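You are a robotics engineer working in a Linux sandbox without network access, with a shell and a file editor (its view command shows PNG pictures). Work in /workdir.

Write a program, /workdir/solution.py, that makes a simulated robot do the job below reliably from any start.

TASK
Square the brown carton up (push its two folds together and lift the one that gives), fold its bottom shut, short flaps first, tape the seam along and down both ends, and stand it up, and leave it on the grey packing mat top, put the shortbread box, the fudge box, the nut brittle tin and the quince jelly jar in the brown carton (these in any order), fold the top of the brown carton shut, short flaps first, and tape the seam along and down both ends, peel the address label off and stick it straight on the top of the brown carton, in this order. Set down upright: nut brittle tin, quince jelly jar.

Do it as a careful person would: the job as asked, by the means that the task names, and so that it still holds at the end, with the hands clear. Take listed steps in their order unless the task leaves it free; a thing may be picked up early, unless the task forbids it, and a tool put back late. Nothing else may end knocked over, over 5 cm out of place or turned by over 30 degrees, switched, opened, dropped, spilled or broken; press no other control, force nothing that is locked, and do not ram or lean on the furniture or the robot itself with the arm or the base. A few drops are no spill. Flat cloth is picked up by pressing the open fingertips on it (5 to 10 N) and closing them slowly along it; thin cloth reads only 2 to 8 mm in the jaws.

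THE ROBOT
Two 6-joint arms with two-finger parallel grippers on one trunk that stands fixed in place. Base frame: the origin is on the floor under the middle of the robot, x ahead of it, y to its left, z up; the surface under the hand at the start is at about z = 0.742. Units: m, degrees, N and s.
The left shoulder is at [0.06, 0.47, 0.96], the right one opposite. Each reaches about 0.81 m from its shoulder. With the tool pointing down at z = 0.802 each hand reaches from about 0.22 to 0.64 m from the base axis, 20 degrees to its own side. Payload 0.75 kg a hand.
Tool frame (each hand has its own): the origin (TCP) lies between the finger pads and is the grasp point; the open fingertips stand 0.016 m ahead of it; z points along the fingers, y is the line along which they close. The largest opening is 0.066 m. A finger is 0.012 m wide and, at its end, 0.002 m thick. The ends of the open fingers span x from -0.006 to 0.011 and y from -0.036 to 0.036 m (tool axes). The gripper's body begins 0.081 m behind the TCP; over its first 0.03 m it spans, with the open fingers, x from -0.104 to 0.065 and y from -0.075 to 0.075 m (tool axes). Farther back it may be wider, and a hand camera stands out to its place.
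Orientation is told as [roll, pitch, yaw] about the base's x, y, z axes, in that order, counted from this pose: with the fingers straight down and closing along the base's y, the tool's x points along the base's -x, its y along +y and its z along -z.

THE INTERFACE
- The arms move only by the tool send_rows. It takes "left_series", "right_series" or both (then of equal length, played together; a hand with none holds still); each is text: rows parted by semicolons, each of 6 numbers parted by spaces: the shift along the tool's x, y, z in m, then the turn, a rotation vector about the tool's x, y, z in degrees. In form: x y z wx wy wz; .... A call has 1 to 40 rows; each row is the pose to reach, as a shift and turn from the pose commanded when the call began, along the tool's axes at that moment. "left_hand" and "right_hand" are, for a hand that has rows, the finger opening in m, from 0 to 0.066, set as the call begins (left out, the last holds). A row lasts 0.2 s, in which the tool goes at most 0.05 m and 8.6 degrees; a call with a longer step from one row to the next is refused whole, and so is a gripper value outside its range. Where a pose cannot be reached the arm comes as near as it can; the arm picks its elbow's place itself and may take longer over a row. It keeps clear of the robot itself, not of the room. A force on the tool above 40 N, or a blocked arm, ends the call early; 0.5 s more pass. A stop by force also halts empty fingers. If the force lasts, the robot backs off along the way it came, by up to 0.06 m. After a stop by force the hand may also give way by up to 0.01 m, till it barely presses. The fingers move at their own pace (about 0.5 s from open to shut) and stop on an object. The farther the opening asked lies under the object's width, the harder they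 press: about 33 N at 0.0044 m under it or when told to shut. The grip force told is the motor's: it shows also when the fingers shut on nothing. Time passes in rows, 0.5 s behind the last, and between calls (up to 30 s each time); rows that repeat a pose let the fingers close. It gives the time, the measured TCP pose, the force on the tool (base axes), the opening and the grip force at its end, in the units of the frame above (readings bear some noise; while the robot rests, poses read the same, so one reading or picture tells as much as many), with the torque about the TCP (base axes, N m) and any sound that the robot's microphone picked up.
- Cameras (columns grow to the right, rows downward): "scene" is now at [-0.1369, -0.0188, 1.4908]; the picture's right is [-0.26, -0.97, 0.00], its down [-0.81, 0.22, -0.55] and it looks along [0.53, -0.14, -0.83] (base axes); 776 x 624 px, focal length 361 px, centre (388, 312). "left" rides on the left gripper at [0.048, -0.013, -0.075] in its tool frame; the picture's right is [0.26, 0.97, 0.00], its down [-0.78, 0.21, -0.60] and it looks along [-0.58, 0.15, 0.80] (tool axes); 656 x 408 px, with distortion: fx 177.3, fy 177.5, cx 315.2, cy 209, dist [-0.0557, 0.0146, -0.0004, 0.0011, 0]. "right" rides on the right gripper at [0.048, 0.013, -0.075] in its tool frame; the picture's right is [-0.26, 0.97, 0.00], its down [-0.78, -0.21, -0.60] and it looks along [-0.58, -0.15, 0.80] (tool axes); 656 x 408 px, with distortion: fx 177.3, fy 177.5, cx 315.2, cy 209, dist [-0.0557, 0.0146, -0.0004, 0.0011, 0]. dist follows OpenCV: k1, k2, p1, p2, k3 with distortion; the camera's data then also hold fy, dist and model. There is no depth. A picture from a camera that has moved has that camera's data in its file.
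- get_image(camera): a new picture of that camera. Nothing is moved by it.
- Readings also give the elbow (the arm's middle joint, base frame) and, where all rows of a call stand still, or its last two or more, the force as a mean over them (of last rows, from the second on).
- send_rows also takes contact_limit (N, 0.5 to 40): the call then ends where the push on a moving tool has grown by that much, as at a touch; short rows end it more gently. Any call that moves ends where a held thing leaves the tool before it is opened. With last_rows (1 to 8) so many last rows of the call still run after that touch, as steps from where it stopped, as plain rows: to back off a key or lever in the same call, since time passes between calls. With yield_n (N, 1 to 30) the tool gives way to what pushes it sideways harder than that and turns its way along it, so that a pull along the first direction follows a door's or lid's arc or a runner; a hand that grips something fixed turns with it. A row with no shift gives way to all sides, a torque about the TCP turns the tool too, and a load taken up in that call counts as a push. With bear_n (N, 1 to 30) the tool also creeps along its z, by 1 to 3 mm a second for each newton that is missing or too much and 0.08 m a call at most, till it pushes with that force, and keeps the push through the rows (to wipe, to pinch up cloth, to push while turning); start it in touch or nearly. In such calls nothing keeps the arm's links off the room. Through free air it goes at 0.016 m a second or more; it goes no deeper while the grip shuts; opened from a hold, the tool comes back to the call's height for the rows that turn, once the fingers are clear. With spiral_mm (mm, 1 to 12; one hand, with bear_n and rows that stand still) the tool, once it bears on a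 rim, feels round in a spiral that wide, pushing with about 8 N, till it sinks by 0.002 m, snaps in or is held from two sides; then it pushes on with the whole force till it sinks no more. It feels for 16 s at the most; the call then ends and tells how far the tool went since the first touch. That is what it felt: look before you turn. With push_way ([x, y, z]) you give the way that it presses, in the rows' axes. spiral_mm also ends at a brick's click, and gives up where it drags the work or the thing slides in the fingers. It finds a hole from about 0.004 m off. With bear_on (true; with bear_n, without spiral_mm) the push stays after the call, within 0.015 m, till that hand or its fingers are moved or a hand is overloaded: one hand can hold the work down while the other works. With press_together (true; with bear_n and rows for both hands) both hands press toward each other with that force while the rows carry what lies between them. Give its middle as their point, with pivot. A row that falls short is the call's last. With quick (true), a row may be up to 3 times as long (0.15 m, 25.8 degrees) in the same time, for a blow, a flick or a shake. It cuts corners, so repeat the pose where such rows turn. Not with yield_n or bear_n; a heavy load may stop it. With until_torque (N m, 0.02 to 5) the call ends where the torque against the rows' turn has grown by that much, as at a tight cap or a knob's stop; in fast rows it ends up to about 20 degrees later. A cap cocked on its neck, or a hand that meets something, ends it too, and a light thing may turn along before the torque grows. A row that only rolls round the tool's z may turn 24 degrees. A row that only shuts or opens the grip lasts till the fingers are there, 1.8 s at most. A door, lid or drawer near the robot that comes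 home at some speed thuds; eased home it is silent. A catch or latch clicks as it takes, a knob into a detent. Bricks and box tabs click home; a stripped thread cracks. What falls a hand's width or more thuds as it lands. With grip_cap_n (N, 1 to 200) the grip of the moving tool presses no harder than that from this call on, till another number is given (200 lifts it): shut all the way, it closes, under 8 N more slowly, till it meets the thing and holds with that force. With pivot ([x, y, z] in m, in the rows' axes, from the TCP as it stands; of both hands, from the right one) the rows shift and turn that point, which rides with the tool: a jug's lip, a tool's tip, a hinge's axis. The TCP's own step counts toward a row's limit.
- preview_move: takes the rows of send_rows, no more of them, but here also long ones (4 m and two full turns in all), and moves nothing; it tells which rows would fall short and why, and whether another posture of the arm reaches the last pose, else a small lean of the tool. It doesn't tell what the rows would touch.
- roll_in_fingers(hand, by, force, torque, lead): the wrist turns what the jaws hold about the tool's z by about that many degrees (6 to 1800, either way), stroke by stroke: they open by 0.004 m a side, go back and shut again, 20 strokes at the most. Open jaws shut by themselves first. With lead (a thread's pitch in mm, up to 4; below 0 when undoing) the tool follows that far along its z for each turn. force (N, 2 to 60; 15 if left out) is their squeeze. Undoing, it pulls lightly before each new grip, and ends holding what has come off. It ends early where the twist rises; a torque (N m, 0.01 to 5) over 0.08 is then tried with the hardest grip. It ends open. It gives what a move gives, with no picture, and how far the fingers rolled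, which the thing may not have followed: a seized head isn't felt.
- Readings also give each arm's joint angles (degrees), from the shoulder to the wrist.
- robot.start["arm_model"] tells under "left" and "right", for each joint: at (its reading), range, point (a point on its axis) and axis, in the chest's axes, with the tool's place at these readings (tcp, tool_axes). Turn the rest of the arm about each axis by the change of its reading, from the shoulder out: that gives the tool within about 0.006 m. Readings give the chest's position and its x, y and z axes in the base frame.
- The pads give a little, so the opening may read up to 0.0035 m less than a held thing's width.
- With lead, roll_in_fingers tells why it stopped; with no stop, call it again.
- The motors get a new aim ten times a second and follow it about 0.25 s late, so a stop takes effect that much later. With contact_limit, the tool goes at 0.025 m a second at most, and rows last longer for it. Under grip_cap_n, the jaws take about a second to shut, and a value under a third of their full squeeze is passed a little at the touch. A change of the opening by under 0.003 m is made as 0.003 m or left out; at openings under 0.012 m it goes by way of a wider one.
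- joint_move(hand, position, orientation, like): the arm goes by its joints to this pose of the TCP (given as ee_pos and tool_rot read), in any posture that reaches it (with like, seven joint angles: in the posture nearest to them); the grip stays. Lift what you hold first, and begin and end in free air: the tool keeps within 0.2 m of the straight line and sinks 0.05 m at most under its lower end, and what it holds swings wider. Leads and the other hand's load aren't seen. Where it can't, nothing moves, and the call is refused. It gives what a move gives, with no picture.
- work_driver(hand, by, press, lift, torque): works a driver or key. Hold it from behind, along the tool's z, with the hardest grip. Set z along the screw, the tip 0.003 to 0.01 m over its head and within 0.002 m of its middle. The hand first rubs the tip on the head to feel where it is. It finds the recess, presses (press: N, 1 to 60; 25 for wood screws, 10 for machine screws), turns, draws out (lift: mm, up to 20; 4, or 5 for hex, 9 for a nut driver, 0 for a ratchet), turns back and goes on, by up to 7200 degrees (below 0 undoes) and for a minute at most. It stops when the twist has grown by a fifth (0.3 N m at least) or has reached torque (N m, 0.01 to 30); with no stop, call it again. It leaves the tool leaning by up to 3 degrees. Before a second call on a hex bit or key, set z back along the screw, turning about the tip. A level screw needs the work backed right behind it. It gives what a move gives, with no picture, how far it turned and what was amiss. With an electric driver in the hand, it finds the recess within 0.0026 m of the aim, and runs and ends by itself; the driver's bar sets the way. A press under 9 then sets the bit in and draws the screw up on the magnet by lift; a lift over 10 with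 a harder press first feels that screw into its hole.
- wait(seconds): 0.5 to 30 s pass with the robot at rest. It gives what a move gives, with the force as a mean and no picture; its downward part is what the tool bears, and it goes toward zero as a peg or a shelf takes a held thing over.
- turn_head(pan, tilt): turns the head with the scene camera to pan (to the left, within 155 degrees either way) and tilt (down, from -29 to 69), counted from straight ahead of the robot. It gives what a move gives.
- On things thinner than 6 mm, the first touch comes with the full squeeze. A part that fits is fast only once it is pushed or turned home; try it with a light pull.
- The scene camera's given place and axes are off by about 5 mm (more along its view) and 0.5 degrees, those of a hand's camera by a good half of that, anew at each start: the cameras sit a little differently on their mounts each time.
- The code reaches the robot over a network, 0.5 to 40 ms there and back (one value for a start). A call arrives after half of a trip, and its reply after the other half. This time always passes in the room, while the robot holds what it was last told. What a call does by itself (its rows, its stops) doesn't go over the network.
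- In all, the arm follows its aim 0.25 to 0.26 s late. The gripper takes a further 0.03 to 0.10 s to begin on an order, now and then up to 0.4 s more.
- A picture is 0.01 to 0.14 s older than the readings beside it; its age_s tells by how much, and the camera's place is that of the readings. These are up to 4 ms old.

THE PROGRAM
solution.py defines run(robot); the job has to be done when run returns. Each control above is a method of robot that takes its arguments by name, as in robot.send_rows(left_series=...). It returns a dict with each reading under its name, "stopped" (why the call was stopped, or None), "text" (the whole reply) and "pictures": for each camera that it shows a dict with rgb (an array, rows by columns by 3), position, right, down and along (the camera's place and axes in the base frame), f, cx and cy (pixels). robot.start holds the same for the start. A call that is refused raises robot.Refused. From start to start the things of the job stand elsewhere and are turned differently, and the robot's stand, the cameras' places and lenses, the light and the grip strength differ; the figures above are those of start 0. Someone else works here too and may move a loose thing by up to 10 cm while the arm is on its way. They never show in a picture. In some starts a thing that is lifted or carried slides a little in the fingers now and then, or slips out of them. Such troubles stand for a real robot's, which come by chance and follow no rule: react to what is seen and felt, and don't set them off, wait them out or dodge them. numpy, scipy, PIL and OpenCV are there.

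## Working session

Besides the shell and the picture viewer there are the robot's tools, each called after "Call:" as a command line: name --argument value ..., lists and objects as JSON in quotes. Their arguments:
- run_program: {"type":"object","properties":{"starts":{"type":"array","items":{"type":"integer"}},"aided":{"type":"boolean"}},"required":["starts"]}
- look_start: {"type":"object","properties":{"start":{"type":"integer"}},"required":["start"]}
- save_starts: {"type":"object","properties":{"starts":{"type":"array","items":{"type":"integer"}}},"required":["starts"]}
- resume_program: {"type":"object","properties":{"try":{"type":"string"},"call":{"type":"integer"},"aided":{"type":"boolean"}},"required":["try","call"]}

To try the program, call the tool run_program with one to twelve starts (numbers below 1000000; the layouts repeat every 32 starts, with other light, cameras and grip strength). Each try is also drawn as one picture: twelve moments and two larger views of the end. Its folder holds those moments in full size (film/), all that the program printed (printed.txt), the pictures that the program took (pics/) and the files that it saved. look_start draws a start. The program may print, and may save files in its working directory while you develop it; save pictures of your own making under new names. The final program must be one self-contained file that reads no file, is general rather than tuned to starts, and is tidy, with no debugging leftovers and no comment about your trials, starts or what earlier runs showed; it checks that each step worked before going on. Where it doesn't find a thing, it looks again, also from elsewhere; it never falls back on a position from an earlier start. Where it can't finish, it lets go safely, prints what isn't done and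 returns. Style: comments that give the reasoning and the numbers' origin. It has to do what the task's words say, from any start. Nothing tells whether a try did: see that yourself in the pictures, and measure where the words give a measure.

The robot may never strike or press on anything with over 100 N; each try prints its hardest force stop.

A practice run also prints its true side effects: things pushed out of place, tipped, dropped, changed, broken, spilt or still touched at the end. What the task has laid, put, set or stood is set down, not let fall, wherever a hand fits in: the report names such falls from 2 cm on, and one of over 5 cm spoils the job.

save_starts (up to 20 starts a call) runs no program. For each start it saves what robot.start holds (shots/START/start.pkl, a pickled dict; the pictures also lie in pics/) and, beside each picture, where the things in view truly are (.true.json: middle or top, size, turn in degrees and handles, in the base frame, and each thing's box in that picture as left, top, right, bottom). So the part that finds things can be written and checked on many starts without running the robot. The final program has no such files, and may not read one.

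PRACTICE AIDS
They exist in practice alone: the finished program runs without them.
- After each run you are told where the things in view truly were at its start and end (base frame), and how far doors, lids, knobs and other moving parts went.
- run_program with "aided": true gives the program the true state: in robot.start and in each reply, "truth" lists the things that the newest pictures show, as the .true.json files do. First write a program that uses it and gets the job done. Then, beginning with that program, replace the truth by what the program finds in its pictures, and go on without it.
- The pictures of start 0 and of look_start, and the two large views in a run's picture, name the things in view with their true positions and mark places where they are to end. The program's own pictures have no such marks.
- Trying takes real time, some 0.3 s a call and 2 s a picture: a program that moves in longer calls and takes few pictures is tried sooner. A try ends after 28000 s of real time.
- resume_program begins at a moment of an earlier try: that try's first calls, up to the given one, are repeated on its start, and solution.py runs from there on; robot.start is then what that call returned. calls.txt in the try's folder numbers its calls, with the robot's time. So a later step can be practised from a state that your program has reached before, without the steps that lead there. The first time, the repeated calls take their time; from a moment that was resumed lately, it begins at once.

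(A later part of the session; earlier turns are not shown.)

```bash
cd /workdir && cat dev/carton.py dev/find.py dev/thing.py
```

```text
# ---------------------------------------------------------------- the carton

LONG, SHORT, FLAP, BOARD, SLOT = 0.22, 0.15, 0.075, 0.004, 0.002
HINGE = (0.051, 0.047)  # long and short flaps hinge this far from the walls' middle


CUBE = np.array(list(product((-1, 1), repeat=3)))


def vertices(middles, axes, halves):
    """The eight corners of each of some blocks."""
    return middles[:, None] + (CUBE * halves[:, None]) @ axes.transpose(0, 2, 1)


class Carton:
    """Where the carton is and how it is folded.

    Its x runs along a long wall and its z toward the end that is being worked on. Walls 0 to 3
    go round z, the long ones first and third; `skew` is the angle inside corner 0. Flap angles
    (0 straight, 90 shut) are listed for the +z end, then for the other end.
    """

    def __init__(self, centre, R, skew=90.0, flaps=np.zeros(8)):
        self.centre, self.R, self.skew, self.flaps = vec(*centre), R, skew, vec(*flaps)

    def but(self, **changes):
        return Carton(**{**vars(self), **changes})

    @property
    def yaw(self):
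        return heading(self.R[:, 0])

    @property
    def upright(self):
        return self.R[2, 2] > 0.9

    def corner(self, i):
        along, across = ((-1, -1), (1, -1), (1, 1), (-1, 1))[i % 4]
        return self.centre + self.R @ (along * LONG * EX + across * SHORT * flat(self.skew)) / 2

    def wall(self, i):
        """Middle of the wall's inner face, its direction and its outward normal."""
        a, b = self.corner(i), self.corner(i + 1)
        return (a + b) / 2, unit(b - a), np.cross(unit(b - a), self.R[:, 2])

    def flap(self, i, angle=None):
        """Middle of the hinge, the way from there to the free edge, and the outer face's normal."""
        middle, _, out = self.wall(i)
        end = self.R[:, 2] * (1 if i < 4 else -1)
        angle = self.flaps[i] if angle is None else angle
        return (middle + end * HINGE[i % 2] + out * BOARD / 2,
                end * cos(angle) - out * sin(angle), out * cos(angle) + end * sin(angle))

    def boards(self):
        """Middles, axes and half sizes of the four walls and the eight flaps."""
        along = np.array([EX, flat(self.skew), -EX, -flat(self.skew)] * 3)
        out = along[:, [1, 0, 2]] * (1, -1, 0)
        end = np.repeat([EZ, EZ, -EZ], 4, axis=0)
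        angle = np.radians(np.r_[np.zeros(4), self.flaps])[:, None]
        way, normal = end * np.cos(angle) - out * np.sin(angle), out * np.cos(angle) + end * np.sin(angle)
        length, hinge = np.tile((LONG, SHORT), 6), np.tile(HINGE, 6)
        middles = (out * BOARD - np.roll(along * length[:, None], -1, axis=0)) / 2
        middles[4:] += (end * hinge[:, None] + way * FLAP / 2)[4:]
        halves = np.column_stack([length / 2, hinge, np.full(12, BOARD / 2)])
        halves[4:, 0] -= SLOT
        halves[4:, 1] = FLAP / 2
        return self.centre + middles @ self.R.T, self.R @ np.stack([along, way, normal], axis=2), halves

    def lowest(self):
        return vertices(*self.boards())[..., 2].min()

    def grounded(self):
        return self.but(centre=self.centre + (MAT - self.lowest()) * EZ)

    def folded(self, angle, *which):
        return self.but(flaps=[angle if i in which else now for i, now in enumerate(self.flaps)])

    def moved(self, x, y, yaw):
        """The carton elsewhere; a half turn makes no odds to it, so it turns the short way."""
        return self.but(centre=(x, y, self.centre[2]), R=rz(wrap(yaw - self.yaw, 180)) @ self.R)

    def from_other_end(self):
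        """The same carton, with its z toward the other end."""
        return Carton(self.centre, self.R @ rx(180), 180 - self.skew, self.flaps[[6, 5, 4, 7, 2, 1, 0, 3]])

    def is_near(self, other, distance, angle):
        return np.linalg.norm(self.centre - other.centre) < distance and np.linalg.norm(turn_between(self.R, other.R)) < angle

    def lid(self):
        """The middle of the shut end's outside, and the way along its seam toward the robot."""
        return self.centre + (HINGE[0] + BOARD / 2) * EZ, self.R[:, 0] * -np.sign(self.R[0, 0])

    def side_of(self, flaps, hand):
        """Which of these flaps faces this hand's side."""
        return max(flaps, key=lambda i: self.wall(i)[2] @ (EY if hand == "left" else -EY))

    def __call__(self, points):
        """The carton as an obstacle."""
        return np.min([outside(*(np.abs((points - middle) @ axes) - half).T)
                       for middle, axes, half in zip(*self.boards())], axis=0)


def lying(x, y, yaw, skew):
    """The carton on a long wall, x along `yaw` and its z to the right of that."""
    return Carton((x, y, MAT + BOARD + SHORT * sin(skew) / 2), rz(yaw) @ rx(90), skew)


def on_end(x, y, yaw, skew=90.0, legs=FLAP):
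    """The carton with its z up, standing on its lower flaps' edges or (legs=0) on a shut end."""
    return Carton((x, y, MAT + max(legs, BOARD / 2) + HINGE[0]), rz(yaw), skew, [0] * 4 + [0 if legs else 90] * 4)


# ---------------------------------------------------------------- finding things

# A block's twelve edges: the two axes whose faces meet there, the signs of these faces, the edge's own axis.
BLOCK_EDGES = np.array([(a, b, sa, sb, 3 - a - b) for a, b in ((0, 1), (0, 2), (1, 2)) for sa in (1, -1) for sb in (1, -1)])


def seen_edges(blocks, eye, ridges=False):
    """Points on the blocks' unhidden outlines, and the piece of edge that each stands for."""
    middles, axes, halves = blocks
    local = np.einsum("bi,bij->bj", eye - middles, axes)
    a, b, sa, sb, c = BLOCK_EDGES.T
    first, second = local[:, a] * sa > halves[:, a], local[:, b] * sb > halves[:, b]
    block, edge = np.nonzero((first | second if ridges else first ^ second) & (halves[:, c] > BOARD))
    arms = (axes * halves[:, None]).transpose(0, 2, 1)
    run = arms[block, c[edge]]
    points = middles[block] + arms[block, a[edge]] * sa[edge, None] + arms[block, b[edge]] * sb[edge, None]
    points = (points[:, None] + np.linspace(-0.9, 0.9, 10)[:, None] * run[:, None]).reshape(-1, 3)
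    rays = (points - eye) @ axes
    near, far = ((sign * np.sign(rays) * (halves[:, None] - 0.0002) - local[:, None]) / (rays + 1e-12) for sign in (-1, 1))
    seen = ~(near.max(axis=2) < np.minimum(far.min(axis=2), 1)).any(axis=0)
    return points[seen], np.repeat(run / 5, 10, axis=0)[seen]


class Edges:
    """Where the picture's colour steps, and in which direction: as a doubled angle, so that either sign counts."""

    def __init__(self, view):
        self.view = view
        r, g, b = np.moveaxis(np.log(blur(view.rgb, 0.6) + 20), 2, 0)
        # Card and wood differ more in hue than in brightness, and hue is grainier.
        dy, dx = np.gradient(np.array([g, blur(2.5 * (r - g), 0.7), blur(1.5 * (b - g), 0.7)]), axis=(1, 2))
        size = np.sqrt((dx ** 2 + dy ** 2).sum(axis=0))
        field = np.dstack([(dx ** 2 - dy ** 2).sum(axis=0), (2 * dx * dy).sum(axis=0)]) / ((size + 1e-6) * (size + 0.1))[..., None]
        # Taking off the local mean leaves nothing of the wood's grain.
        self.fine, self.coarse = ((blur(field, sigma) - blur(field, 5)) * view.free[..., None] for sigma in (0.5, 1.8))

    def showing(self, points, pieces, coarse=False):
        """How clearly each piece of edge shows, and its length in pixels."""
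        pixels = self.view.project(points)
        u, v = np.moveaxis(self.view.project(points + pieces) - pixels, -1, 0)
        field = sample(self.coarse if coarse else self.fine, pixels)
        return (field[..., 0] * (v * v - u * u) - 2 * field[..., 1] * u * v) / (u * u + v * v + 1e-12), np.hypot(u, v)

    def along(self, points, pieces, coarse=False):
        """The length (pixels) of these pieces of edge, weighted by how clearly each shows."""
        return np.multiply(*self.showing(points, pieces, coarse)).sum(axis=-1)

    def length(self, points, pieces):
        """The length (pixels) of as much of these pieces as is in view."""
        pixels = self.view.project(points)
        return np.linalg.norm(self.view.project(points + pieces) - pixels, axis=1) @ sample(self.view.free, pixels).clip(0.3)


def card_evidence(view, mat):
    """1 where something warm covers the mat, -1 on all that is grey or cool, 0 on what may be wood."""
    on_mat = np.zeros(view.free.shape, np.uint8)
    cv2.fillConvexPoly(on_mat, cv2.convexHull(np.int32(view.project(mat_edges(*mat)[0]).round())), 1)
    on_mat = cv2.erode(on_mat, np.ones((3, 3), np.uint8)) > 0
    warm = warmth(view, 0.7)
    evidence = ((warm - np.percentile(warm[on_mat & (view.free > 0)], 6) - 0.35) / 0.15).clip(-1, 1)
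    return np.where(on_mat, evidence, np.minimum(evidence, 0))


def find_carton(view, mat, guesses, reach=0.1, turns=range(-30, 31, 6), skews=(0, -14, 14)):
    """From guesses at how the carton stands and is folded: the best fit, and the share of its edges that show."""
    edges, eye = Edges(view), view.pose[0]
    stencil = Stencil(view, card_evidence(view, mat), guesses[0].centre, 0.4)

    def score(carton, guess, coarse=True):
        # Edges that do not show count against a fit. A flap seen edge on or face on shows little of its angle, so straying from the guess costs too.
        blocks = carton.boards()
        outlines = seen_edges(blocks, eye)
        return (edges.along(*outlines, coarse) * (2.2 if coarse else 1) - 0.2 * edges.length(*outlines) + 0.06 * stencil.cover(vertices(*blocks))
                - 0.5 * np.abs(carton.flaps - guess.flaps).sum() - 0.3 * abs(carton.skew - guess.skew))

    def varied(carton, by):
        return carton.but(centre=carton.centre + (*by[:2], 0), R=rz(by[2]) @ carton.R, skew=abs(carton.skew + by[3]),
                          flaps=carton.flaps + (*by[4:], 0, 0, 0, 0)).grounded()

    def refined(carton, guess, steps, finest, coarse=True):
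        return varied(carton, climb(lambda by: score(varied(carton, by), guess, coarse), np.zeros(8), steps, finest)[1])

    grid = np.arange(-reach, reach + 0.001, 0.007)
    shifts = np.array([(x, y, 0) for x in grid for y in grid if math.hypot(x, y) <= reach])
    fits = []
    for guess in guesses:
        peaks = []
        # Until an end is shut, the walls may lean otherwise than guessed.
        loose = guess.flaps[[0, 4]].max() < 60
        for turned, skewed in product(turns, [by for by in skews if by == 0 or loose and 15 < guess.skew + by < 110]):
            points, pieces = seen_edges(varied(guess, vec(0, 0, turned, skewed, 0, 0, 0, 0)).boards(), eye)
            scores = edges.along(points[::2] + shifts[:, None], pieces[::2], True)
            for _ in range(3):
                best = shifts[scores.argmax()]
                peaks.append(varied(guess, vec(*best[:2], turned, skewed, 0, 0, 0, 0)))
                scores[np.linalg.norm(shifts - best, axis=1) < 0.02] = -np.inf
        for carton in [guess] + sorted(peaks, key=lambda peak: -score(peak, guess))[:3]:
            carton = refined(carton, guess, (0.004, 0.004, 2, 4, 0, 0, 0, 0), 0.5)
            for i in range(4 * guess.upright):
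                carton = max((carton.folded(carton.flaps[i] + by, i) for by in range(-48, 49, 6)), key=lambda option: score(option, guess))
            fits.append((refined(carton, guess, (0.004, 0.004, 2, 4, *[5 * guess.upright] * 4), 0.5), guess))
    carton, guess = max(fits, key=lambda fit: score(*fit) - 150 * np.linalg.norm(fit[0].centre - fit[1].centre))
    carton = refined(carton, guess, (0.002, 0.002, 1, 2, *[3 * guess.upright] * 4), 0.2, False)
    outlines = seen_edges(carton.boards(), eye)
    return carton, edges.along(*outlines) / edges.length(*outlines)


def circle(pose, radius, count=36):
    """Points round a circle in a frame's x-y plane, and the piece of edge that each stands for."""
    ring = np.array([flat(angle) for angle in np.arange(count) * 360 / count])
    return pose[0] + radius * ring @ pose[1].T, 2 * math.pi * radius / count * np.cross(EZ, ring) @ pose[1].T


def tints(view, mat):
    """Redness, blueness, brightness and what parts brown (above 0) from yellow.

    They are logarithms, counted from the mat's grey so as to be free of the light and the camera.
    """
    logs = np.log(blur(view.rgb, 0.8) + 8)
    spots = vec(*mat[:2], MAT) + np.array([(x, y, 0) for x in np.linspace(-0.145, 0.145, 30) for y in np.linspace(-0.205, 0.205, 40)])
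    pixels = view.project(spots)
    found = sample(logs, pixels)[sample(view.free, pixels) > 0.99]
    warm = found[:, 0] - found[:, 2]
    r, g, b = np.moveaxis(logs - np.median(found[warm < np.percentile(warm, 6) + 0.15], axis=0), 2, 0)
    return r - g, b - g, g, r - g + 0.4 * (b - g)


# ---------------------------------------------------------------- goods, label feeder and tape gun

SIZES = {"nut brittle tin": (0.051, 0.051, 0.062), "quince jelly jar": (0.048, 0.048, 0.058),
         "fudge box": (0.075, 0.05, 0.036), "shortbread box": (0.11, 0.046, 0.04),
         "label feeder": (0.118, 0.12, 0.075), "tape gun": (0.108, 0.108, 0.058)}
GOODS = list(SIZES)[:4]

# Colours as ranges of the tints (see there), wide enough for glare and shade.
WHITE, BLUE = ((-0.1, 0.12), (-0.12, 0.1), (0.35, 9)), ((-9, 0.15), (0.1, 9), (-9, 0.2))
YELLOW, ORANGE = ((-0.1, 0.3), (-9, -0.14), (0.28, 9), (-9, -0.03)), ((0.15, 9), (-9, -0.15), (-9, 0.3))
PINK, ROSE = ((0, 0.45), (-0.1, 0.1), (0.25, 9)), ((0.25, 0.6), (-0.2, 0.1), (-9, 0.35))
MINT, GREEN = ((-9, -0.03), (-0.25, 0.05), (0.1, 9)), ((-9, -0.08), (-0.45, 0), (-9, 0.3))
DARK, RED = ((-0.08, 0.1), (-0.1, 0.08), (-9, 0.15)), ((0.45, 9), (-0.22, 0.1), (-9, 0.4))
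COLOURS = dict(zip(SIZES, ((WHITE, BLUE), (YELLOW, ORANGE), (PINK, ROSE), (MINT, GREEN), (WHITE, DARK), (RED, RED))))


class Thing:
    """A box or can that stands at (x, y) on `floor`, its length along `yaw`."""

    def __init__(self, name, x=0.0, y=0.0, yaw=0.0, floor=TABLE, lean=0.0):
        self.name, self.foot, self.yaw, self.size = name, vec(x, y, floor), yaw, vec(*SIZES[name])
        self.lean = lean  # about its length, while it is being set down
        self.round = self.size[0] == self.size[1]
        self.top = self.foot + self.size[2] * EZ

    def at(self, x, y, yaw):
        return type(self)(self.name, x, y, yaw, self.foot[2])

    def points(self, xs, ys, z):
        return self.foot + np.array(list(product(xs, ys, [z]))) @ rz(self.yaw).T

    def yaws(self):
        return [0] if self.round else range(0, 180, 15)

    def __call__(self, points):
        """The thing as an obstacle."""
        x, y, z = np.abs((points - self.foot) @ rz(self.yaw)).T
        half, above = self.size / 2, points[:, 2] - self.top[2]
        return outside(np.hypot(x, y) - half[0], above) if self.round else outside(x - half[0], y - half[1], above)

    def rim(self):
        """Points round its foot."""
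        ring = np.array([flat(a) for a in range(0, 360, 15)])
        ring = ring if self.round else (ring * 1.5).clip(-1, 1)
        return self.foot + (ring * self.size / 2) @ rz(self.yaw).T

    def patches(self, eye):
        """Points of its two colours: on its top, and on the sides that face the eye."""
        rim = self.rim()
        top = self.top + np.vstack([(rim[::2] - self.foot) * 0.8, (rim[::4] - self.foot) * 0.4])
        ahead = rim[self(rim + 0.01 * unit((eye - self.foot) * (1, 1, 0)) + 0.01 * EZ) > 0.006]
        return top, np.vstack([ahead[i::2] + share * self.size[2] * EZ for i, share in enumerate((0.25, 0.6))])

    def edges(self, eye):
        if self.round:
            return circle((self.top, np.eye(3)), self.size[0] / 2)
        return seen_edges(((self.foot + self.top)[None] / 2, rz(self.yaw)[None], self.size[None] / 2), eye, True)

    def azimuths(self, hand):
        """The ways in which the fingers may lean with the jaws across its width, the handiest first."""
        reach = heading(self.foot - SHOULDER[hand])
        return [reach + a for a in (0, 30, -30, 60, -60, 90, -90)] if self.round else [reach + wrap(self.yaw - reach, 180)]

    def grasp(self, azimuth, tilt, roll):
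        """High up, so that the gripper's rail stays above the carton's walls."""
        lean = turn(self.lean * flat(self.yaw))
        height = self.size[2] - (0.008 if self.round else 0.004)
        return self.foot + lean[:, 2] * height + abs(sin(self.lean)) * self.size[1] / 2 * EZ, lean @ aim(azimuth, tilt, roll)


LABEL, OVERHANG = vec(0.114, 0.076), 0.024


class Feeder(Thing):
    """The label lies on its top and overhangs the end from which `yaw` points."""

    def yaws(self):
        return range(0, 360, 12)

    def label(self):
        return self.top - (self.size[0] / 2 + OVERHANG - LABEL[0] / 2) * flat(self.yaw)

    def patches(self, eye):
        return (self.points((-0.078, -0.05, -0.02, 0.005, 0.026), (-0.033, 0.033), self.size[2]),
                np.vstack([self.points((-0.035, 0, 0.04), (-0.052, 0.052), self.size[2]), self.points([0.046], (-0.025, 0, 0.025), self.size[2])]))

    def edges(self, eye):
        body = self.points([0.0045], [0], 0.0365)[0]  # a thin bar stands ahead of it
        return seen_edges((np.array([body, self.label()]), np.array([rz(self.yaw)] * 2),
                           np.array([(0.107, 0.118, 0.073), (*LABEL, 0.001)]) / 2), eye)


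# The gun's frame: origin in the roll's middle, x toward the roller, z along the roll's axle.
ROLL_RADIUS, HUB_RADIUS, ROLL_SIDE, AXLE = 0.054, 0.0365, 0.026, 0.029
HANDLE, HANDLE_HALF = vec(-0.1257, -0.0265, 0), vec(0.064, 0.0095, 0.017)
ROLLER, ROLLER_RADIUS = vec(0.103, -0.058, 0), 0.0125
GUN_GRIP = vec(-0.093, -0.027, -0.003)


class Gun(Thing):
    """The tape gun lying on its side, with (x, y) under its roll's middle."""

    def yaws(self):
        return range(0, 360, 8)

    def frame(self):
        return self.foot + AXLE * EZ, rz(self.yaw)

    def __call__(self, points):
        x, y, z = ((points - self.frame()[0]) @ self.frame()[1]).T
        return np.min([super().__call__(points), outside(np.abs(x + 0.037) - 0.155, np.abs(y + 0.027) - 0.012, z - 0.02),
                       outside(np.abs(x - 0.083) - 0.035, np.abs(y + 0.045) - 0.028, z - AXLE)], axis=0)

    def patches(self, eye):
        return (self.points((-0.018, 0, 0.018), (-0.018, 0, 0.018), AXLE + ROLL_SIDE),
                self.points(np.linspace(-0.18, -0.075, 9), [HANDLE[1]], AXLE + 0.012))

    def edges(self, eye):
        p, R = self.frame()
        parts = [circle((p + ROLL_SIDE * EZ, R), radius) for radius in (HUB_RADIUS, ROLL_RADIUS)]
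        parts.append(seen_edges(((p + R @ HANDLE)[None], R[None], HANDLE_HALF[None]), eye))
        return [np.vstack(part) for part in zip(*parts)]


def blank(name):
    return {"label feeder": Feeder, "tape gun": Gun}.get(name, Thing)(name)


def refine_thing(edges, thing, reach):
    """The thing's place within `reach` (m), by its edges alone; and the share of them that shows."""
    def score(at, coarse=False):
        return edges.along(*thing.at(*at).edges(edges.view.pose[0]), coarse)

    turns = 0 if len(thing.yaws()) == 1 else 3
    grid = np.linspace(-reach, reach, 2 * math.ceil(reach / 0.003) + 1)
    shifts = np.array(list(product(grid, grid, [0])))
    starts = []
    for turned in sorted({-2 * turns, -turns, 0, turns, 2 * turns}):
        points, pieces = thing.at(*thing.foot[:2], thing.yaw + turned).edges(edges.view.pose[0])
        scores = edges.along(points + shifts[:, None], pieces, True)
        starts.append((scores.max(), *(thing.foot + shifts[scores.argmax()])[:2], thing.yaw + turned))
    value, at = climb(score, max(starts)[1:], (0.0015, 0.0015, turns / 2), 0.2)
    return thing.at(*at), value / edges.length(*thing.at(*at).edges(edges.view.pose[0]))


def find_thing(view, mat, thing, taken=()):
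    """Search the table for the thing's two colours, and confirm by its edges. Gives it and a score up to 1, or None."""
    tint, edges, eye = tints(view, mat), Edges(view), view.pose[0]
    likeness = [np.float32((1 + np.min([np.minimum(t - low, high - t) for t, (low, high) in zip(tint, colour)], axis=0) / 0.06).clip(-0.5, 1) * view.free)
                for colour in COLOURS[thing.name]]

    def colour_score(thing, shifts=np.zeros((1, 3))):
        first, second = (sample(image, view.project(points + shifts[:, None])).mean(axis=1) for image, points in zip(likeness, thing.patches(eye)))
        return (first + second + np.minimum(first, second)) / 3

    shifts = np.array(list(product(np.arange(-0.21, 0.27, 0.007), np.arange(-0.5, 0.5, 0.007), [0])))
    for solid in taken:
        shifts = shifts[solid(shifts + (*mat[:2], thing.top[2] - 0.02)) > 0.01]
    scores = np.array([colour_score(thing.at(*mat[:2], yaw), shifts) for yaw in thing.yaws()])
    found = []
    for _ in range(3):
        turned, place = np.unravel_index(scores.argmax(), scores.shape)
        scores[:, np.linalg.norm(shifts - shifts[place], axis=1) < 0.04] = -1
        option, shown = refine_thing(edges, thing.at(*(mat + shifts[place])[:2], thing.yaws()[turned]), 0.009)
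        found.append((option, (colour_score(option)[0] + 2 * shown) / 2))
    return max(found, key=lambda option: option[1])


def gun_close_up():
    """The edges that the holding hand's camera sees: two rings round the hub, the roll's rim and the handle's tail."""
    ring = np.array([flat(angle) for angle in np.linspace(150, 250, 16)])
    tail = np.array([(-0.09, -0.0165, 0.014), (-0.194, -0.0165, 0.014), (-0.194, -0.0342, 0.014), (-0.09, -0.0342, 0.014)])
    parts = [(radius * ring + 0.0253 * EZ, np.cross(EZ, ring)) for radius in (0.0354, 0.0375, 0.0529, 0.0529)]
    parts += [(np.linspace(a, b, 10)[1:-1], np.tile(unit(b - a), (8, 1))) for a, b in zip(tail, tail[1:])]
    points, along = (np.vstack(part) for part in zip(*parts))
    return points, 0.0003 * along


def find_hold(view, prior, count=500):
    """How the gun sits in the hand, and how clearly its edges show there; the view's pose is in tool axes.

    The narrow fingers let it slip, pivot about the jaws' line and rock between them. A millimetre moves
    the roll by several pixels, so a crowd of guesses is bred, on a small picture first.
    """
    points, pieces = gun_close_up()
    random = np.random.default_rng(0)
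    spread = vec(0.005, 0.0008, 0.004, 5, 6, 0.6)
    start = np.r_[prior[0], Rotation.from_matrix(prior[1] @ aim(0, 0, 180).T).as_euler("ZYX", degrees=True)] * (1, 0, 1, 0, 1, 0) + (0, -0.026, 0, 0, 0, 0)

    def holds(crowd):
        return crowd[..., :3], Rotation.from_euler("ZYX", crowd[..., 3:], degrees=True).as_matrix() @ aim(0, 0, 180)

    def look_at(crowd):
        p, R = holds(crowd)
        at = (points - p[:, None]) @ R
        return edges.showing(at, pieces @ R, coarse)[0].mean(axis=1), sample(edges.view.free, edges.view.project(at)).mean(axis=1)

    def score(crowd):
        # An edge in view that does not show counts against a guess.
        shown, in_view = look_at(crowd)
        return shown / (0.1 if coarse else 0.3) - 0.35 * in_view - 0.004 * (((crowd - start) / spread) ** 2).sum(axis=1)

    crowd = start + spread * random.normal(size=(count, 6))
    for shrink, coarse in ((6, True), (3, True), (1, True), (1, False)):
        edges = Edges(view.shrunk(shrink))
        scores = score(crowd)
        for _ in range(10):
            a, b, c = crowd[random.integers(count, size=(3, count))]
            young = a + random.uniform(0, 0.8, (count, 1)) * (b - c) + 0.01 * spread * random.normal(size=(count, 6))
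            crowd, scores = np.vstack([crowd, young]), np.r_[scores, score(young)]
            fittest = np.argsort(-scores)[:count]
            crowd, scores = crowd[fittest], scores[fittest]
    shown, in_view = look_at(crowd[:1])
    return holds(crowd[0]), shown[0] / max(0.5, in_view[0])
```

```bash
cd /workdir && sed -n 1,110p dev/see.py; cat dev/dbg.py dev/dbgrun.py dev/fake.py mk fk
```

```text
# ---------------------------------------------------------------- pictures

def blur(image, sigma):
    return cv2.GaussianBlur(image, (0, 0), sigma)


def sample(image, pixels):
    """Values between the pixels; 0 beyond the picture."""
    where = np.float32(pixels).reshape(-1, 1, 2)
    parts = [cv2.remap(image, where[i:i + 30000], None, cv2.INTER_LINEAR) for i in range(0, len(where), 30000)]
    return np.concatenate(parts).reshape(pixels.shape[:-1] + image.shape[2:])


def climb(score, start, steps, finest):
    """Pattern search for the highest score; the steps halve down to `finest` of their first size."""
    best, at, size = score(start), vec(*start), 1.0
    while size >= finest:
        before = best
        for step in np.diag(steps)[np.nonzero(steps)] * size:
            for way in (step, -step):
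                tried = best
                while (value := score(at + way)) > best:
                    best, at = value, at + way
                if best > tried:
                    break
        if best == before:
            size /= 2
    return best, at


class View:
    """A picture freed of its lens's distortion, with its camera's pose."""

    def __init__(self, picture):
        self.focal, self.middle = vec(picture["f"], picture.get("fy", picture["f"])), vec(picture["cx"], picture["cy"]) - 0.5
        axes = np.column_stack([picture["right"], picture["down"], picture["along"]])
        self.pose = self.told = vec(*picture["position"]), Rotation.from_matrix(axes).as_matrix()
        rgb = picture["rgb"]
        if picture.get("dist") is not None:
            rgb = cv2.undistort(rgb, np.vstack([np.column_stack([np.diag(self.focal), self.middle]), EZ]), vec(*picture["dist"]))
        self.rgb = np.float32(rgb)
        self.free = np.ones(rgb.shape[:2], np.float32)  # 0 where the robot is in the way

    def project(self, points, pose=None):
        p, R = pose or self.pose
        local = (points - p) @ R
        return self.middle + self.focal * local[..., :2] / np.maximum(local[..., 2:], 0.005)

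    def onto(self, pixels, height):
        """Where the rays of these pixels meet a level plane."""
        rays = np.insert((pixels - self.middle) / self.focal, 2, 1.0, axis=-1) @ self.pose[1].T
        return self.pose[0] + rays * (height - self.pose[0][2]) / np.minimum(rays[..., 2:], -0.01)

    def normals(self, points, along, pose=None):
        """Pixels of points on lines, and the lines' right-hand normals in the picture."""
        pixels = self.project(points, pose)
        run = self.project(points + 0.001 * along, pose) - pixels
        return pixels, run[..., ::-1] * (-1, 1) / (np.linalg.norm(run, axis=-1, keepdims=True) + 1e-9)

    def shrunk(self, by):
        view = copy(self)
        view.rgb, view.free = (cv2.resize(image, None, fx=1 / by, fy=1 / by, interpolation=cv2.INTER_AREA) for image in (self.rgb, self.free))
        view.focal, view.middle = self.focal / by, (self.middle + 0.5) / by - 0.5
        return view

    def hide(self, solids, margin):
        """Mark what lies behind these convex solids."""
        covered = np.zeros(self.free.shape, np.uint8)
        for points in solids:
            cv2.fillConvexPoly(covered, cv2.convexHull(np.int32(self.project(points).clip(-9999, 9999))), 1)
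        self.free[cv2.dilate(covered, np.ones((2 * margin + 1,) * 2, np.uint8)) > 0] = 0


class Stencil:
    """Evidence for a thing (-1 to 1 for each pixel) in a window around `point`, at twice the picture's size."""

    def __init__(self, view, evidence, point, radius):
        self.view = view
        half = int(radius * view.focal[0] / np.linalg.norm(point - view.pose[0]) * 2)
        self.origin = view.project(point) - half / 2
        grid = np.float32(self.origin + np.dstack(np.meshgrid(np.arange(2 * half), np.arange(2 * half))) / 2)
        self.evidence = cv2.remap(np.float32(evidence * view.free), grid, None, cv2.INTER_LINEAR)

    def mask(self, solids):
        mask = np.zeros(self.evidence.shape, np.uint8)
        for points in solids:
            hull = cv2.convexHull(np.float32((self.view.project(points) - self.origin) * 2))
            cv2.fillConvexPoly(mask, np.int32(hull * 16), 1, cv2.LINE_8, 4)
        return mask

    def cover(self, solids):
        """The evidence inside the outline of these convex solids, in pixels."""
        mask = self.mask(solids)
        return cv2.mean(self.evidence, mask)[0] * cv2.countNonZero(mask) / 4


def finger_solids(pose, opening):
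    """Both fingers as wedges, cut off ahead of the hand's camera, and grown by 2 mm."""
    wedge = np.array([(x, y, z) for z, xs, ys in ((0.018, (-0.008, 0.013), (-0.002, 0.006)), (-0.06, (-0.026, 0.048), (-0.002, 0.034)))
                      for x in xs for y in ys]) + (0, opening / 2, 0)
    return [pose[0] + (wedge * (1, side, 1)) @ pose[1].T for side in (1, -1)]


def arm_solids(hand, pose, q, opening):
    """Fingers, rail, camera with bracket, wrist and forearm, each roughly convex."""
    elbow, wrist = links(hand, q)[:2]
    root, parts = pose[0] - 0.11 * pose[1][:, 2], outline(*pose)
    rail = np.vstack([parts[:28], pose[0] + CUBE * (0.03, 0.065, 0.01) @ pose[1].T - 0.068 * pose[1][:, 2]])


import time, pickle, os, glob, json, traceback
np.set_printoptions(precision=4, suppress=True, linewidth=200)
_log = open('log.txt', 'w', buffering=1)
def log(*a): print(*[(np.round(x, 4) if isinstance(x, (np.ndarray, float)) else x) for x in a], file=_log)
def why(hand, poses, obstacles, q):
    poses = [p[:2] for p in poses]
    poses = poses[:1] + [pose for a, b in zip(poses, poses[1:]) for pose in between(a, b, steps_between(a, b, 0.05, 12))]; L = []
    for k, pose in enumerate(poses):
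        n = solve_joints(hand, *pose, q)
        m = np.minimum(n - JOINT_LOW, JOINT_HIGH - n); L += [(m.min(), 'q%d' % (m.argmin() + 1), k), (35 - np.abs(n - q).max(), 'step', k), (abs(n[4]) - 4 if n[4] * q[4] > 0 else -2.5, 'singular', k)]; q = n
        for j, o in enumerate((table, *obstacles)):
            d = o(outline(*pose)); L += [(1000 * d.min(), 'obst%d pt%s' % (j, GRIPPER[d.argmin()].round(2)), k), (1000 * (o((pose[0] - pose[1][:, 2] * 0.2)[None])[0] - 0.06), 'wrist obst%d' % j, k)]
    L += [(1000 * finger_room(poses, 0.06, [o]), 'finger ' + o.name, 0) for o in obstacles if isinstance(o, Thing)]
    v = min(L); return '<- %s at %d/%d' % (v[1], v[2], len(poses))
QUIET = {'transfer'}; TRUTH = {'n': 0}; FAKE = bool(os.environ.get('FAKE')); PLANNING = [0]; OFFSET = [0]; SPY = []; T0 = time.time()
def call_no(): return OFFSET[0] + SPY[0].n
def ints(v): return '[' + ' '.join('%.0f' % (x + 1e-3) for x in np.ravel(v)) + ']'
def brief(c): return 'c%s yaw%.0f zt%.0f sk%.0f f%s' % (ints(1000 * c.centre), c.yaw, math.degrees(math.acos(np.clip(c.R[2, 2], -1, 1))), c.skew, ints(c.flaps))
def off(b): return np.r_[b.mat[:2] - true_mat()[:2], 0]
def keep(kind, b, view, *data):
    os.makedirs('views', exist_ok=True)
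    pickle.dump(dict(kind=kind, png=cv2.imencode('.png', np.uint8(view.rgb[:, :, ::-1]))[1], free=np.packbits(view.free > 0), pose=view.pose, focal=view.focal, middle=view.middle,
                     mat=b.mat, off=off(b), data=freeze(data), truth={k: v for k, v in TRUTH.items() if k == 'n' or v['n'] == TRUTH['n']}, carton=freeze(b.carton)),
                open('views/%04d_%s.pkl' % (call_no(), kind), 'wb'))
def true_thing(k):
    x = TRUTH.get({'tape gun': 'red tape gun'}.get(k, k))
    if k == 'label feeder': x = TRUTH.get('address label'); return x and Feeder(k, *(vec(*x['centre']) + .026 * flat(x['yaw'] + 90))[:2], x['yaw'] + 90)
    if k == 'tape gun': return x and Gun(k, *(vec(*x['centre']) + rz(x['yaw']) @ vec(.0375, .009, 0))[:2], x['yaw'])
    return x and Thing(k, *x['centre'][:2], x['yaw'])
def terr(b, t):
    x = true_thing(t.name); return 'err%s' % ints(np.r_[1000 * (t.foot - x.foot - off(b))[:2], 0 if len(t.yaws()) == 1 else wrap(t.yaw - x.yaw, 180)]) if x else ''
def note(*a):
    k = a[0]
    if k == 'choose':
        if a[2] not in QUIET and not PLANNING[0]: log(a[1][0], a[2], 'room %.0f' % a[3][0], a[3][1] and [x for x in a[3][1] if not isinstance(x, Thing)], None if a[3][2] is None else ints(a[3][2]), why(a[1], a[4](*a[3][1]), a[5], a[3][2]) if a[3][2] is not None and a[3][0] < 3 else '')
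    elif k == 'calibration': log('mat', a[2], 'scene', a[3], 'kept', len(a[5]), 'of', len(a[1][3]), *['\n%s %s' % (h, a[4][h].round(3)) for h in HANDS])
    elif k == 'glide': print(a[1][2], end=' ', file=_log)
    elif k == 'jump':
        if a[2] > 1 or a[4] < 0.01: log('jump', a[1], a[2], '%.3f %.3f' % a[3:])
    elif k in ('shot', 'adjust'): pass
    elif k == 'place': log('PLACE', 'room %.0f' % a[4][0], a[4][1] and 'nr %d %s' % (a[3].index(a[4][1]), brief(a[4][1])))
    elif k == 'carton':
        b, view, guesses, c, shown = a[1:]; t = true_box() if len(TRUTH) > 1 else None; e = ''
        if t: t = like(t, c); e = 'err%s f%s' % (ints(np.r_[1000 * (c.centre - t.centre - off(b)), turn_between(t.R, c.R) @ t.R[2], c.skew - t.skew]), ints((c.flaps - t.flaps)[:4]))
        log('#%d SEE' % call_no(), brief(c), 'shown %.2f' % shown, e); keep(k, b, view, guesses, c, shown, t)
    elif k in ('thing', 'recheck'):
        b, view, t, score = a[1:]; log('#%d' % call_no(), k, t.name, ints(np.r_[1000 * t.foot[:2], t.yaw]), 'score %.2f' % score, terr(b, t)); keep(k + '_' + t.name[:3], b, view, t, score)
    elif k == 'hold':
        b, view, hold, match = a[1:]; HOLD[:] = hold, match, true_hold(b, hold); keep(k, b, view, *HOLD)
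    elif k == 'station':
        b, c, hold, st = a[1:]; top, seam = c.lid(); o = []
        for h in HOLD[0], HOLD[2]:
            if h:
                g = placed(b.pose('right'), relative(h, (np.zeros(3), np.eye(3)))); r = g[0] + g[1] @ ROLLER - top
                o += [ints([1000 * r @ seam, 1000 * r @ np.cross(seam, EZ), 1000 * r[2], math.degrees(math.atan2(-g[1][2, 0], -g[1][:, 0] @ seam)), math.degrees(g[1][2, 2])])]
        log('#%d st' % call_no(), ints(vec(*st) * (1000, 1000, 1, 1, 1)), *o, 'm%.2f' % HOLD[1], 'F' + ints(b.force('right')), ' '.join(HEARD)); HEARD.clear()
    else: log(*a)
HOLD = [None, 0, None]; HEARD = []
def true_hold(b, hold):
    g = TRUTH.get('red tape gun')
    if not g or g['n'] != TRUTH['n']: return None
    prior = placed(b.pose('right'), relative(hold, (np.zeros(3), np.eye(3)))); c, h = vec(*g['centre']) + off(b), vec(*g['handles'][0]) + off(b)
    def res(w):
        R = turn(w) @ prior[1]
        return np.r_[1000 * (R @ vec(0.0938, 0.0169, 0) - (c - h)), wrap(heading(R[:, 0]) - g['yaw']) * math.hypot(*R[:2, 0]), math.degrees(math.acos(np.clip(R[2, 2], -1, 1))) - g['tilt'], 0.05 * w]
    R = turn(least_squares(res, np.zeros(3)).x) @ prior[1]
    return relative((c + R @ vec(0.0375, 0.009, 0), R), b.pose('right'))
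class Spy:
    def __init__(s, r): s.r = r; s.start = r.start; s.Refused = r.Refused; s.n = 0; s.note(r.start); SPY.append(s)
    def note(s, rep):
        t = rep.get('truth') or []
        if isinstance(t, dict): t = t['things']
        for x in t: TRUTH[x['name']] = dict(x, n=s.n)
        TRUTH['n'] = s.n
    def __getattr__(s, name):
        def f(**k):
            rep = getattr(s.r, name)(**k); s.n += 1; s.note(rep)
            if rep.get('stopped'): log('STOP', call_no(), rep['stopped'][:110])
            for l in rep['text'].split('\n'):
                if l.startswith('heard: ') and ('rip' in l or 'snap' in l): HEARD.append(l[7:])
                elif l and l != 'taken' and 'joints allow' not in l and 'stops so far' not in l and not l.startswith(('stopped in', 'time_s', 'left_', 'right_', 'chest', 'head pan')): log('TEXT', call_no(), l[:160])
            return rep
        return f
def snap(b, name, *cams):
    for cam in () if FAKE or b.mat is None else cams: keep(name + '_' + cam, b, look(b, cam))
    if HEARD: log('heard', *HEARD); HEARD.clear()
SIDES = ('front', 'right', 'back', 'left'); LAST = [None]
def true_box(T=None):
    """carton frame: x A->B, y front->back, z toward the BOTTOM end"""
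    T = T or TRUTH; n = T['n']; pts = []; skew = LAST[0].skew if LAST[0] else 2.0; flaps = LAST[0].flaps.copy() if LAST[0] else np.zeros(8)
    fresh = {k: x for k, x in T.items() if k != 'n' and x['n'] == n}
    for i, s in enumerate(SIDES):
        x = fresh.get('brown carton %s wall' % s)
        if x: skew = 180 - x['now'] if s == 'back' else x['now']
    m = Carton((0, 0, 0), np.eye(3), skew)
    for i, s in enumerate(SIDES):
        x = fresh.get('brown carton %s wall' % s if i else 'brown carton')
        if x: pts.append((m.wall(i)[0] + 0.002 * m.wall(i)[2], x['centre']))
        for j, e in ((i, 'bottom'), (i + 4, 'top')):
            x = fresh.get('brown carton %s %s flap' % (s, e))
            if x:
                flaps[j] = x['now']; h, d, _ = m.flap(j, x['now']); pts += [(h, x['pivot']), (h + d * 0.0375, x['centre']), (h + m.wall(i)[1] * (0.1 if j > 3 else -0.1), vec(*x['pivot']) + 0.1 * vec(*x['axis']))]
    if len(pts) < 3: return LAST[0]
    a, c = (np.array(v, float) for v in zip(*pts)); R = Rotation.align_vectors(c - c.mean(0), a - a.mean(0))[0].as_matrix()
    LAST[0] = Carton(c.mean(0) - R @ a.mean(0), R, skew, flaps); return LAST[0]
def flipped(c):
    return Carton(c.centre, c.R @ rx(180), 180 - c.skew, c.flaps[[6, 5, 4, 7, 2, 1, 0, 3]])
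def half_turned(c):
    return Carton(c.centre, c.R @ rz(180), c.skew, c.flaps[[2, 3, 0, 1, 6, 7, 4, 5]])
def like(c, prior):
    return max((c, flipped(c), half_turned(c), half_turned(flipped(c))), key=lambda k: np.trace(k.R.T @ prior.R))
def show(b, tag='', thing=None):
    if FAKE: return
    o = []; c = true_box() if len(TRUTH) > 1 else None
    if c and not thing: o.append(brief(like(c, b.carton)))
    x = TRUTH.get(getattr(thing, 'name', thing))
    if x and x['n'] == TRUTH['n']: o.append('%s y%.0f t%s' % (ints(1000 * vec(*x['centre'])), x['yaw'], x.get('tilt')))
    log('#%d' % call_no(), tag, *o, '|', *['%s e%s F%s w%.0f' % (h[0], ints(b.lag(h) * 1000), ints(b.force(h)), 1000 * b.opening(h)) for h in HANDS if np.linalg.norm(b.goal(h)[0] - PARK[h][0]) > 0.02])
def start_no():
    return int(os.environ.get('FAKE') or os.getcwd().split('start')[-1].split('_')[0])
_static = {}
def static():
    if not _static: _static.update({t['name']: t for f in sorted(glob.glob('/workdir/shots/%d/pics/*.true.json' % (start_no() % 32))) for t in json.load(open(f))['things']})
    return _static
def true_mat(): return vec(*static()['grey packing mat top']['top'])
def freeze(v):
    if isinstance(v, (Carton, Thing, Arm)): return ('@', type(v).__name__, dict(vars(v)))
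    if isinstance(v, dict): return {k: freeze(x) for k, x in v.items()}
    if isinstance(v, (list, tuple)): return type(v)(freeze(x) for x in v)
    return v
def thaw(v):
    if isinstance(v, tuple) and len(v) == 3 and isinstance(v[0], str) and v[0] == '@': o = object.__new__(globals()[v[1]]); vars(o).update(v[2]); return o
    if isinstance(v, dict): return {k: thaw(x) for k, x in v.items()}
    if isinstance(v, (list, tuple)): return type(v)(thaw(x) for x in v)
    return v
def peer(b):
    """dev: look at the far wall with a hand"""
    if FAKE: return
    top, t = b.carton.lid(); point = top - 0.114 * t - 0.03 * EZ
    for hand in ('right', 'left'):
        def look_at_it(side, rise, far, az, tilt, roll):
            R = aim(heading(point - SHOULDER[hand]) + az, tilt, roll)
            return [put(point + far * (flat(heading(-t) + side) * cos(rise) + EZ * sin(rise)), R, CAMERA_AT[hand])]
        def sees(o):
            p, R = look_at_it(*o)[0]; d = unit(R.T @ (point - p) - CAMERA_AT[hand]); return d @ CAMERA_ALONG[hand] > cos(35) and d[0] < -0.6 and p[2] > 0.86
        try: plan = b.choose(hand, look_at_it, filter(sees, product((0, 25, -25, 50, -50), (45, 55), (0.19, 0.23), (0, 45, -45, 90, -90), (10, 30, 50), range(-150, 180, 30))), [b.carton], enough=8, least=3)
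        except Stuck: continue
        b.begin(hand, plan); b.grip(hand, 0.066); snap(b, 'far', hand); park(b, hand); return


_best_place = best_place
def best_place(b, options, *planners):
    def quiet(planner):
        def f(trial):
            PLANNING[0] += 1
            try: return planner(trial)
            finally: PLANNING[0] -= 1
        return f
    t = time.time(); r = _best_place(b, options, *[quiet(p) for p in planners])
    if time.time() - t > 10: log('slow planning %.0f' % (time.time() - t))
    return r
if FAKE:
    def calibrate(b): b.mat = vec(*true_mat()[:2], 0); park(b, *HANDS)
    def see_carton(b, *others):
        if not b.gun_home:
            i = static()['brown carton inside']; b.carton = lying(*(vec(*i['top']) + rz(i['yaw']) @ vec(0.075, 0.045, 0))[:2], i['yaw'], 2); log(brief(b.carton))
        return b.carton
    def see_things(b, *names):
        for k in names:
            if k not in b.things: b.things[k] = true_thing(k)
    def recheck(b, hand, thing): return thing
    def see_hold(b, hold): return hold
STAGE = [0]; GOES = 3
_finish = finish
def finish(b):
    _finish(b)
    if not FAKE: mark(b, STAGE[0], '--- sub')
def mark(b, k, tag='=== MARK'):
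    b.wait(0.5); log(tag, k, STAGES[k][0] if k < len(STAGES) and tag[0] == '=' else '', 'call', call_no(), 't %.0f' % b.now['time_s'], 'real %.0f' % (time.time() - T0))
    pickle.dump(dict(t=b.now['time_s'], p=b.now['left_ee_pos'] + b.now['right_ee_pos'], n=call_no(), k=k, last=freeze(LAST[0]), body=freeze({n: v for n, v in vars(b).items() if n not in ('robot', 'now')})), open('mark_%d.pkl' % k if tag[0] == '=' else 'mark_%d_%d.pkl' % (k, call_no()), 'wb'))
def run(robot):
    b = Body(Spy(robot)); first = 0
    if b.now['time_s'] > 0.5 or os.environ.get('MARK'):
        def cost(f):
            m = pickle.load(open(f, 'rb'))
            return abs(m['t'] - b.now['time_s']) / 3 + 200 * np.abs(vec(*m['p']) - vec(*b.now['left_ee_pos'], *b.now['right_ee_pos'])).max() if 'body' in m else 1e9
        f = os.environ.get('MARK') or min(sorted(glob.glob('/workdir/runs/*_start%d/mark_*.pkl' % start_no()))[::-1], key=cost); m = pickle.load(open(f, 'rb'))
        vars(b).update(thaw(m['body'])); OFFSET[0] = m['n']; LAST[0] = thaw(m['last']); first = m['k']; log('resumed', f, cost(f))
        if FAKE:
            for h in HANDS: robot.cmd[h] = b.arm[h].command; robot.q[h] = b.arm[h].q
            b.wait(1)
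    for k in range(first, min(UNTIL, len(STAGES))):
        STAGE[0] = k
        try:
            if not work_at(b, *STAGES[k]): log('GAVE UP'); return
        except Exception: log('CRASH', traceback.format_exc()); raise
        mark(b, k + 1)
"""dry run: python3 dev/fake.py START  (ideal arms, static world, table stops the fingertips)"""
import sys, os, json, pickle, runpy, glob, traceback
sys.path.insert(0, '/workdir/dev')
from base import *
N = int(sys.argv[1]); os.environ['FAKE'] = str(N); os.makedirs('/workdir/tmp/fake/%d' % N, exist_ok=True); os.chdir('/workdir/tmp/fake/%d' % N)
S = pickle.load(open(f'/workdir/shots/{N % 32}/start.pkl', 'rb'))
things = {}
for f in glob.glob(f'/workdir/shots/{N % 32}/pics/*.true.json'):
    for t in json.load(open(f))['things']: things[t['name']] = t
m = things['grey packing mat top']['top']
things.setdefault('red tape gun', dict(name='red tape gun', centre=[m[0] + 0.019, m[1] - 0.31, 0.769], yaw=5.0, tilt=0, handles=[[m[0] - 0.073, m[1] - 0.328, 0.769]]))
class Fake:
    class Refused(Exception): pass
    def __init__(s):
        s.start = dict(S, truth=list(things.values())); s.t = 0; s.n = 0
        s.cmd = {h: (vec(*S[h + '_ee_pos']), from_rpy(S[h + '_tool_rot'])) for h in HANDS}
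        s.q = {h: np.delete(S[h + '_joint angles'], 2) for h in HANDS}; s.w = {h: 0.066 for h in HANDS}; s.way = {h: np.zeros(6) for h in HANDS}
    def reply(s):
        r = dict(S, stopped=None, text='', time_s=s.t, truth=list(things.values())); s.n += 1
        for h in HANDS:
            q = s.q[h] + joint_lag(h, s.q[h], s.way[h]); p, R = links(h, q)[2:]
            low = min((p + R @ vec(0.002, y, 0.016))[2] for y in (-s.w[h] / 2 - .002, s.w[h] / 2 + .002)); p = p + EZ * max(0, 0.743 - low)
            r.update({h + '_ee_pos': list(p), h + '_tool_rot': list(to_rpy(R)), h + '_opening': s.w[h], h + '_joint angles': list(np.insert(q, 2, 0))})
        return r
    def send_rows(s, **k):
        for h in HANDS:
            if h + '_series' in k:
                p0, R0 = s.cmd[h]; rows = k[h + '_series'].split(';'); s.w[h] = k.get(h + '_hand', s.w[h])
                for row in rows:
                    v = vec(*map(float, row.split())); s.cmd[h] = (p0 + R0 @ v[:3], R0 @ turn(v[3:])); q = solve_joints(h, *s.cmd[h], s.q[h])
                    if np.abs(q - s.q[h]).max() > 25: print('FAST JOINT', s.n, h, s.q[h].round(), q.round())
                    s.way[h] = np.clip(s.way[h] + (q - s.q[h]) / 0.15, -1, 1); s.q[h] = q
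        s.t += 0.2 * len(rows) + 0.5; return s.reply()
    def joint_move(s, hand, position, orientation, like):
        s.cmd[hand] = (vec(*position), from_rpy(orientation)); s.q[hand] = solve_joints(hand, *s.cmd[hand], np.delete(like, 2)); s.t += 2; s.way[hand] *= 0; return s.reply()
    def get_image(s, camera): return dict(S, text='', stopped=None, truth=list(things.values()))
    def turn_head(s, **k): return s.reply()
    def wait(s, seconds): s.t += seconds; return s.reply()
F = Fake()
try: runpy.run_path('/workdir/solution.py')['run'](F); print('fake', N, 'ok: calls', F.n, 'time %.0f' % F.t)
except Exception: print('fake', N, 'calls', F.n, ''.join(l for l in traceback.format_exc().splitlines(True) if 'solution.py' not in l and '^^' not in l)[-900:])
#!/bin/bash
# ./mk [last stage] [extra dev files]: dev build
cd /workdir/dev; u=${1:-99}; shift; (cat base.py carton.py see.py find.py thing.py dbg.py steps.py pack.py main.py; echo "UNTIL = $u"; cat dbgrun.py; for x in "$@"; do cat $x.py; done) > ../solution.py; python3 -m py_compile ../solution.py
#!/bin/bash
cd /workdir; (if [ $# = 0 ]; then seq 0 31; else echo "$@" | tr ' ' '\n'; fi) | xargs -P 2 -I{} sh -c 'OMP_NUM_THREADS=1 python3 dev/fake.py {} > tmp/fake/{}.txt 2>&1'
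for n in ${@:-$(seq 0 31)}; do echo "$n: $(grep -v 'FAST JOINT' tmp/fake/$n.txt | uniq | tr '\n' ' ' | cut -c1-420) | mv $(grep -c '^move' tmp/fake/$n/log.txt) carry $(grep -c carry_the tmp/fake/$n/log.txt) drag $(grep -c drag_the tmp/fake/$n/log.txt) low: $(grep -E '^. .* room (-[0-9]+|0|1|2) ' tmp/fake/$n/log.txt | awk '{printf "%s:%s ", $2, $4}') $(grep slow tmp/fake/$n/log.txt | tr '\n' ' ')"; done
```

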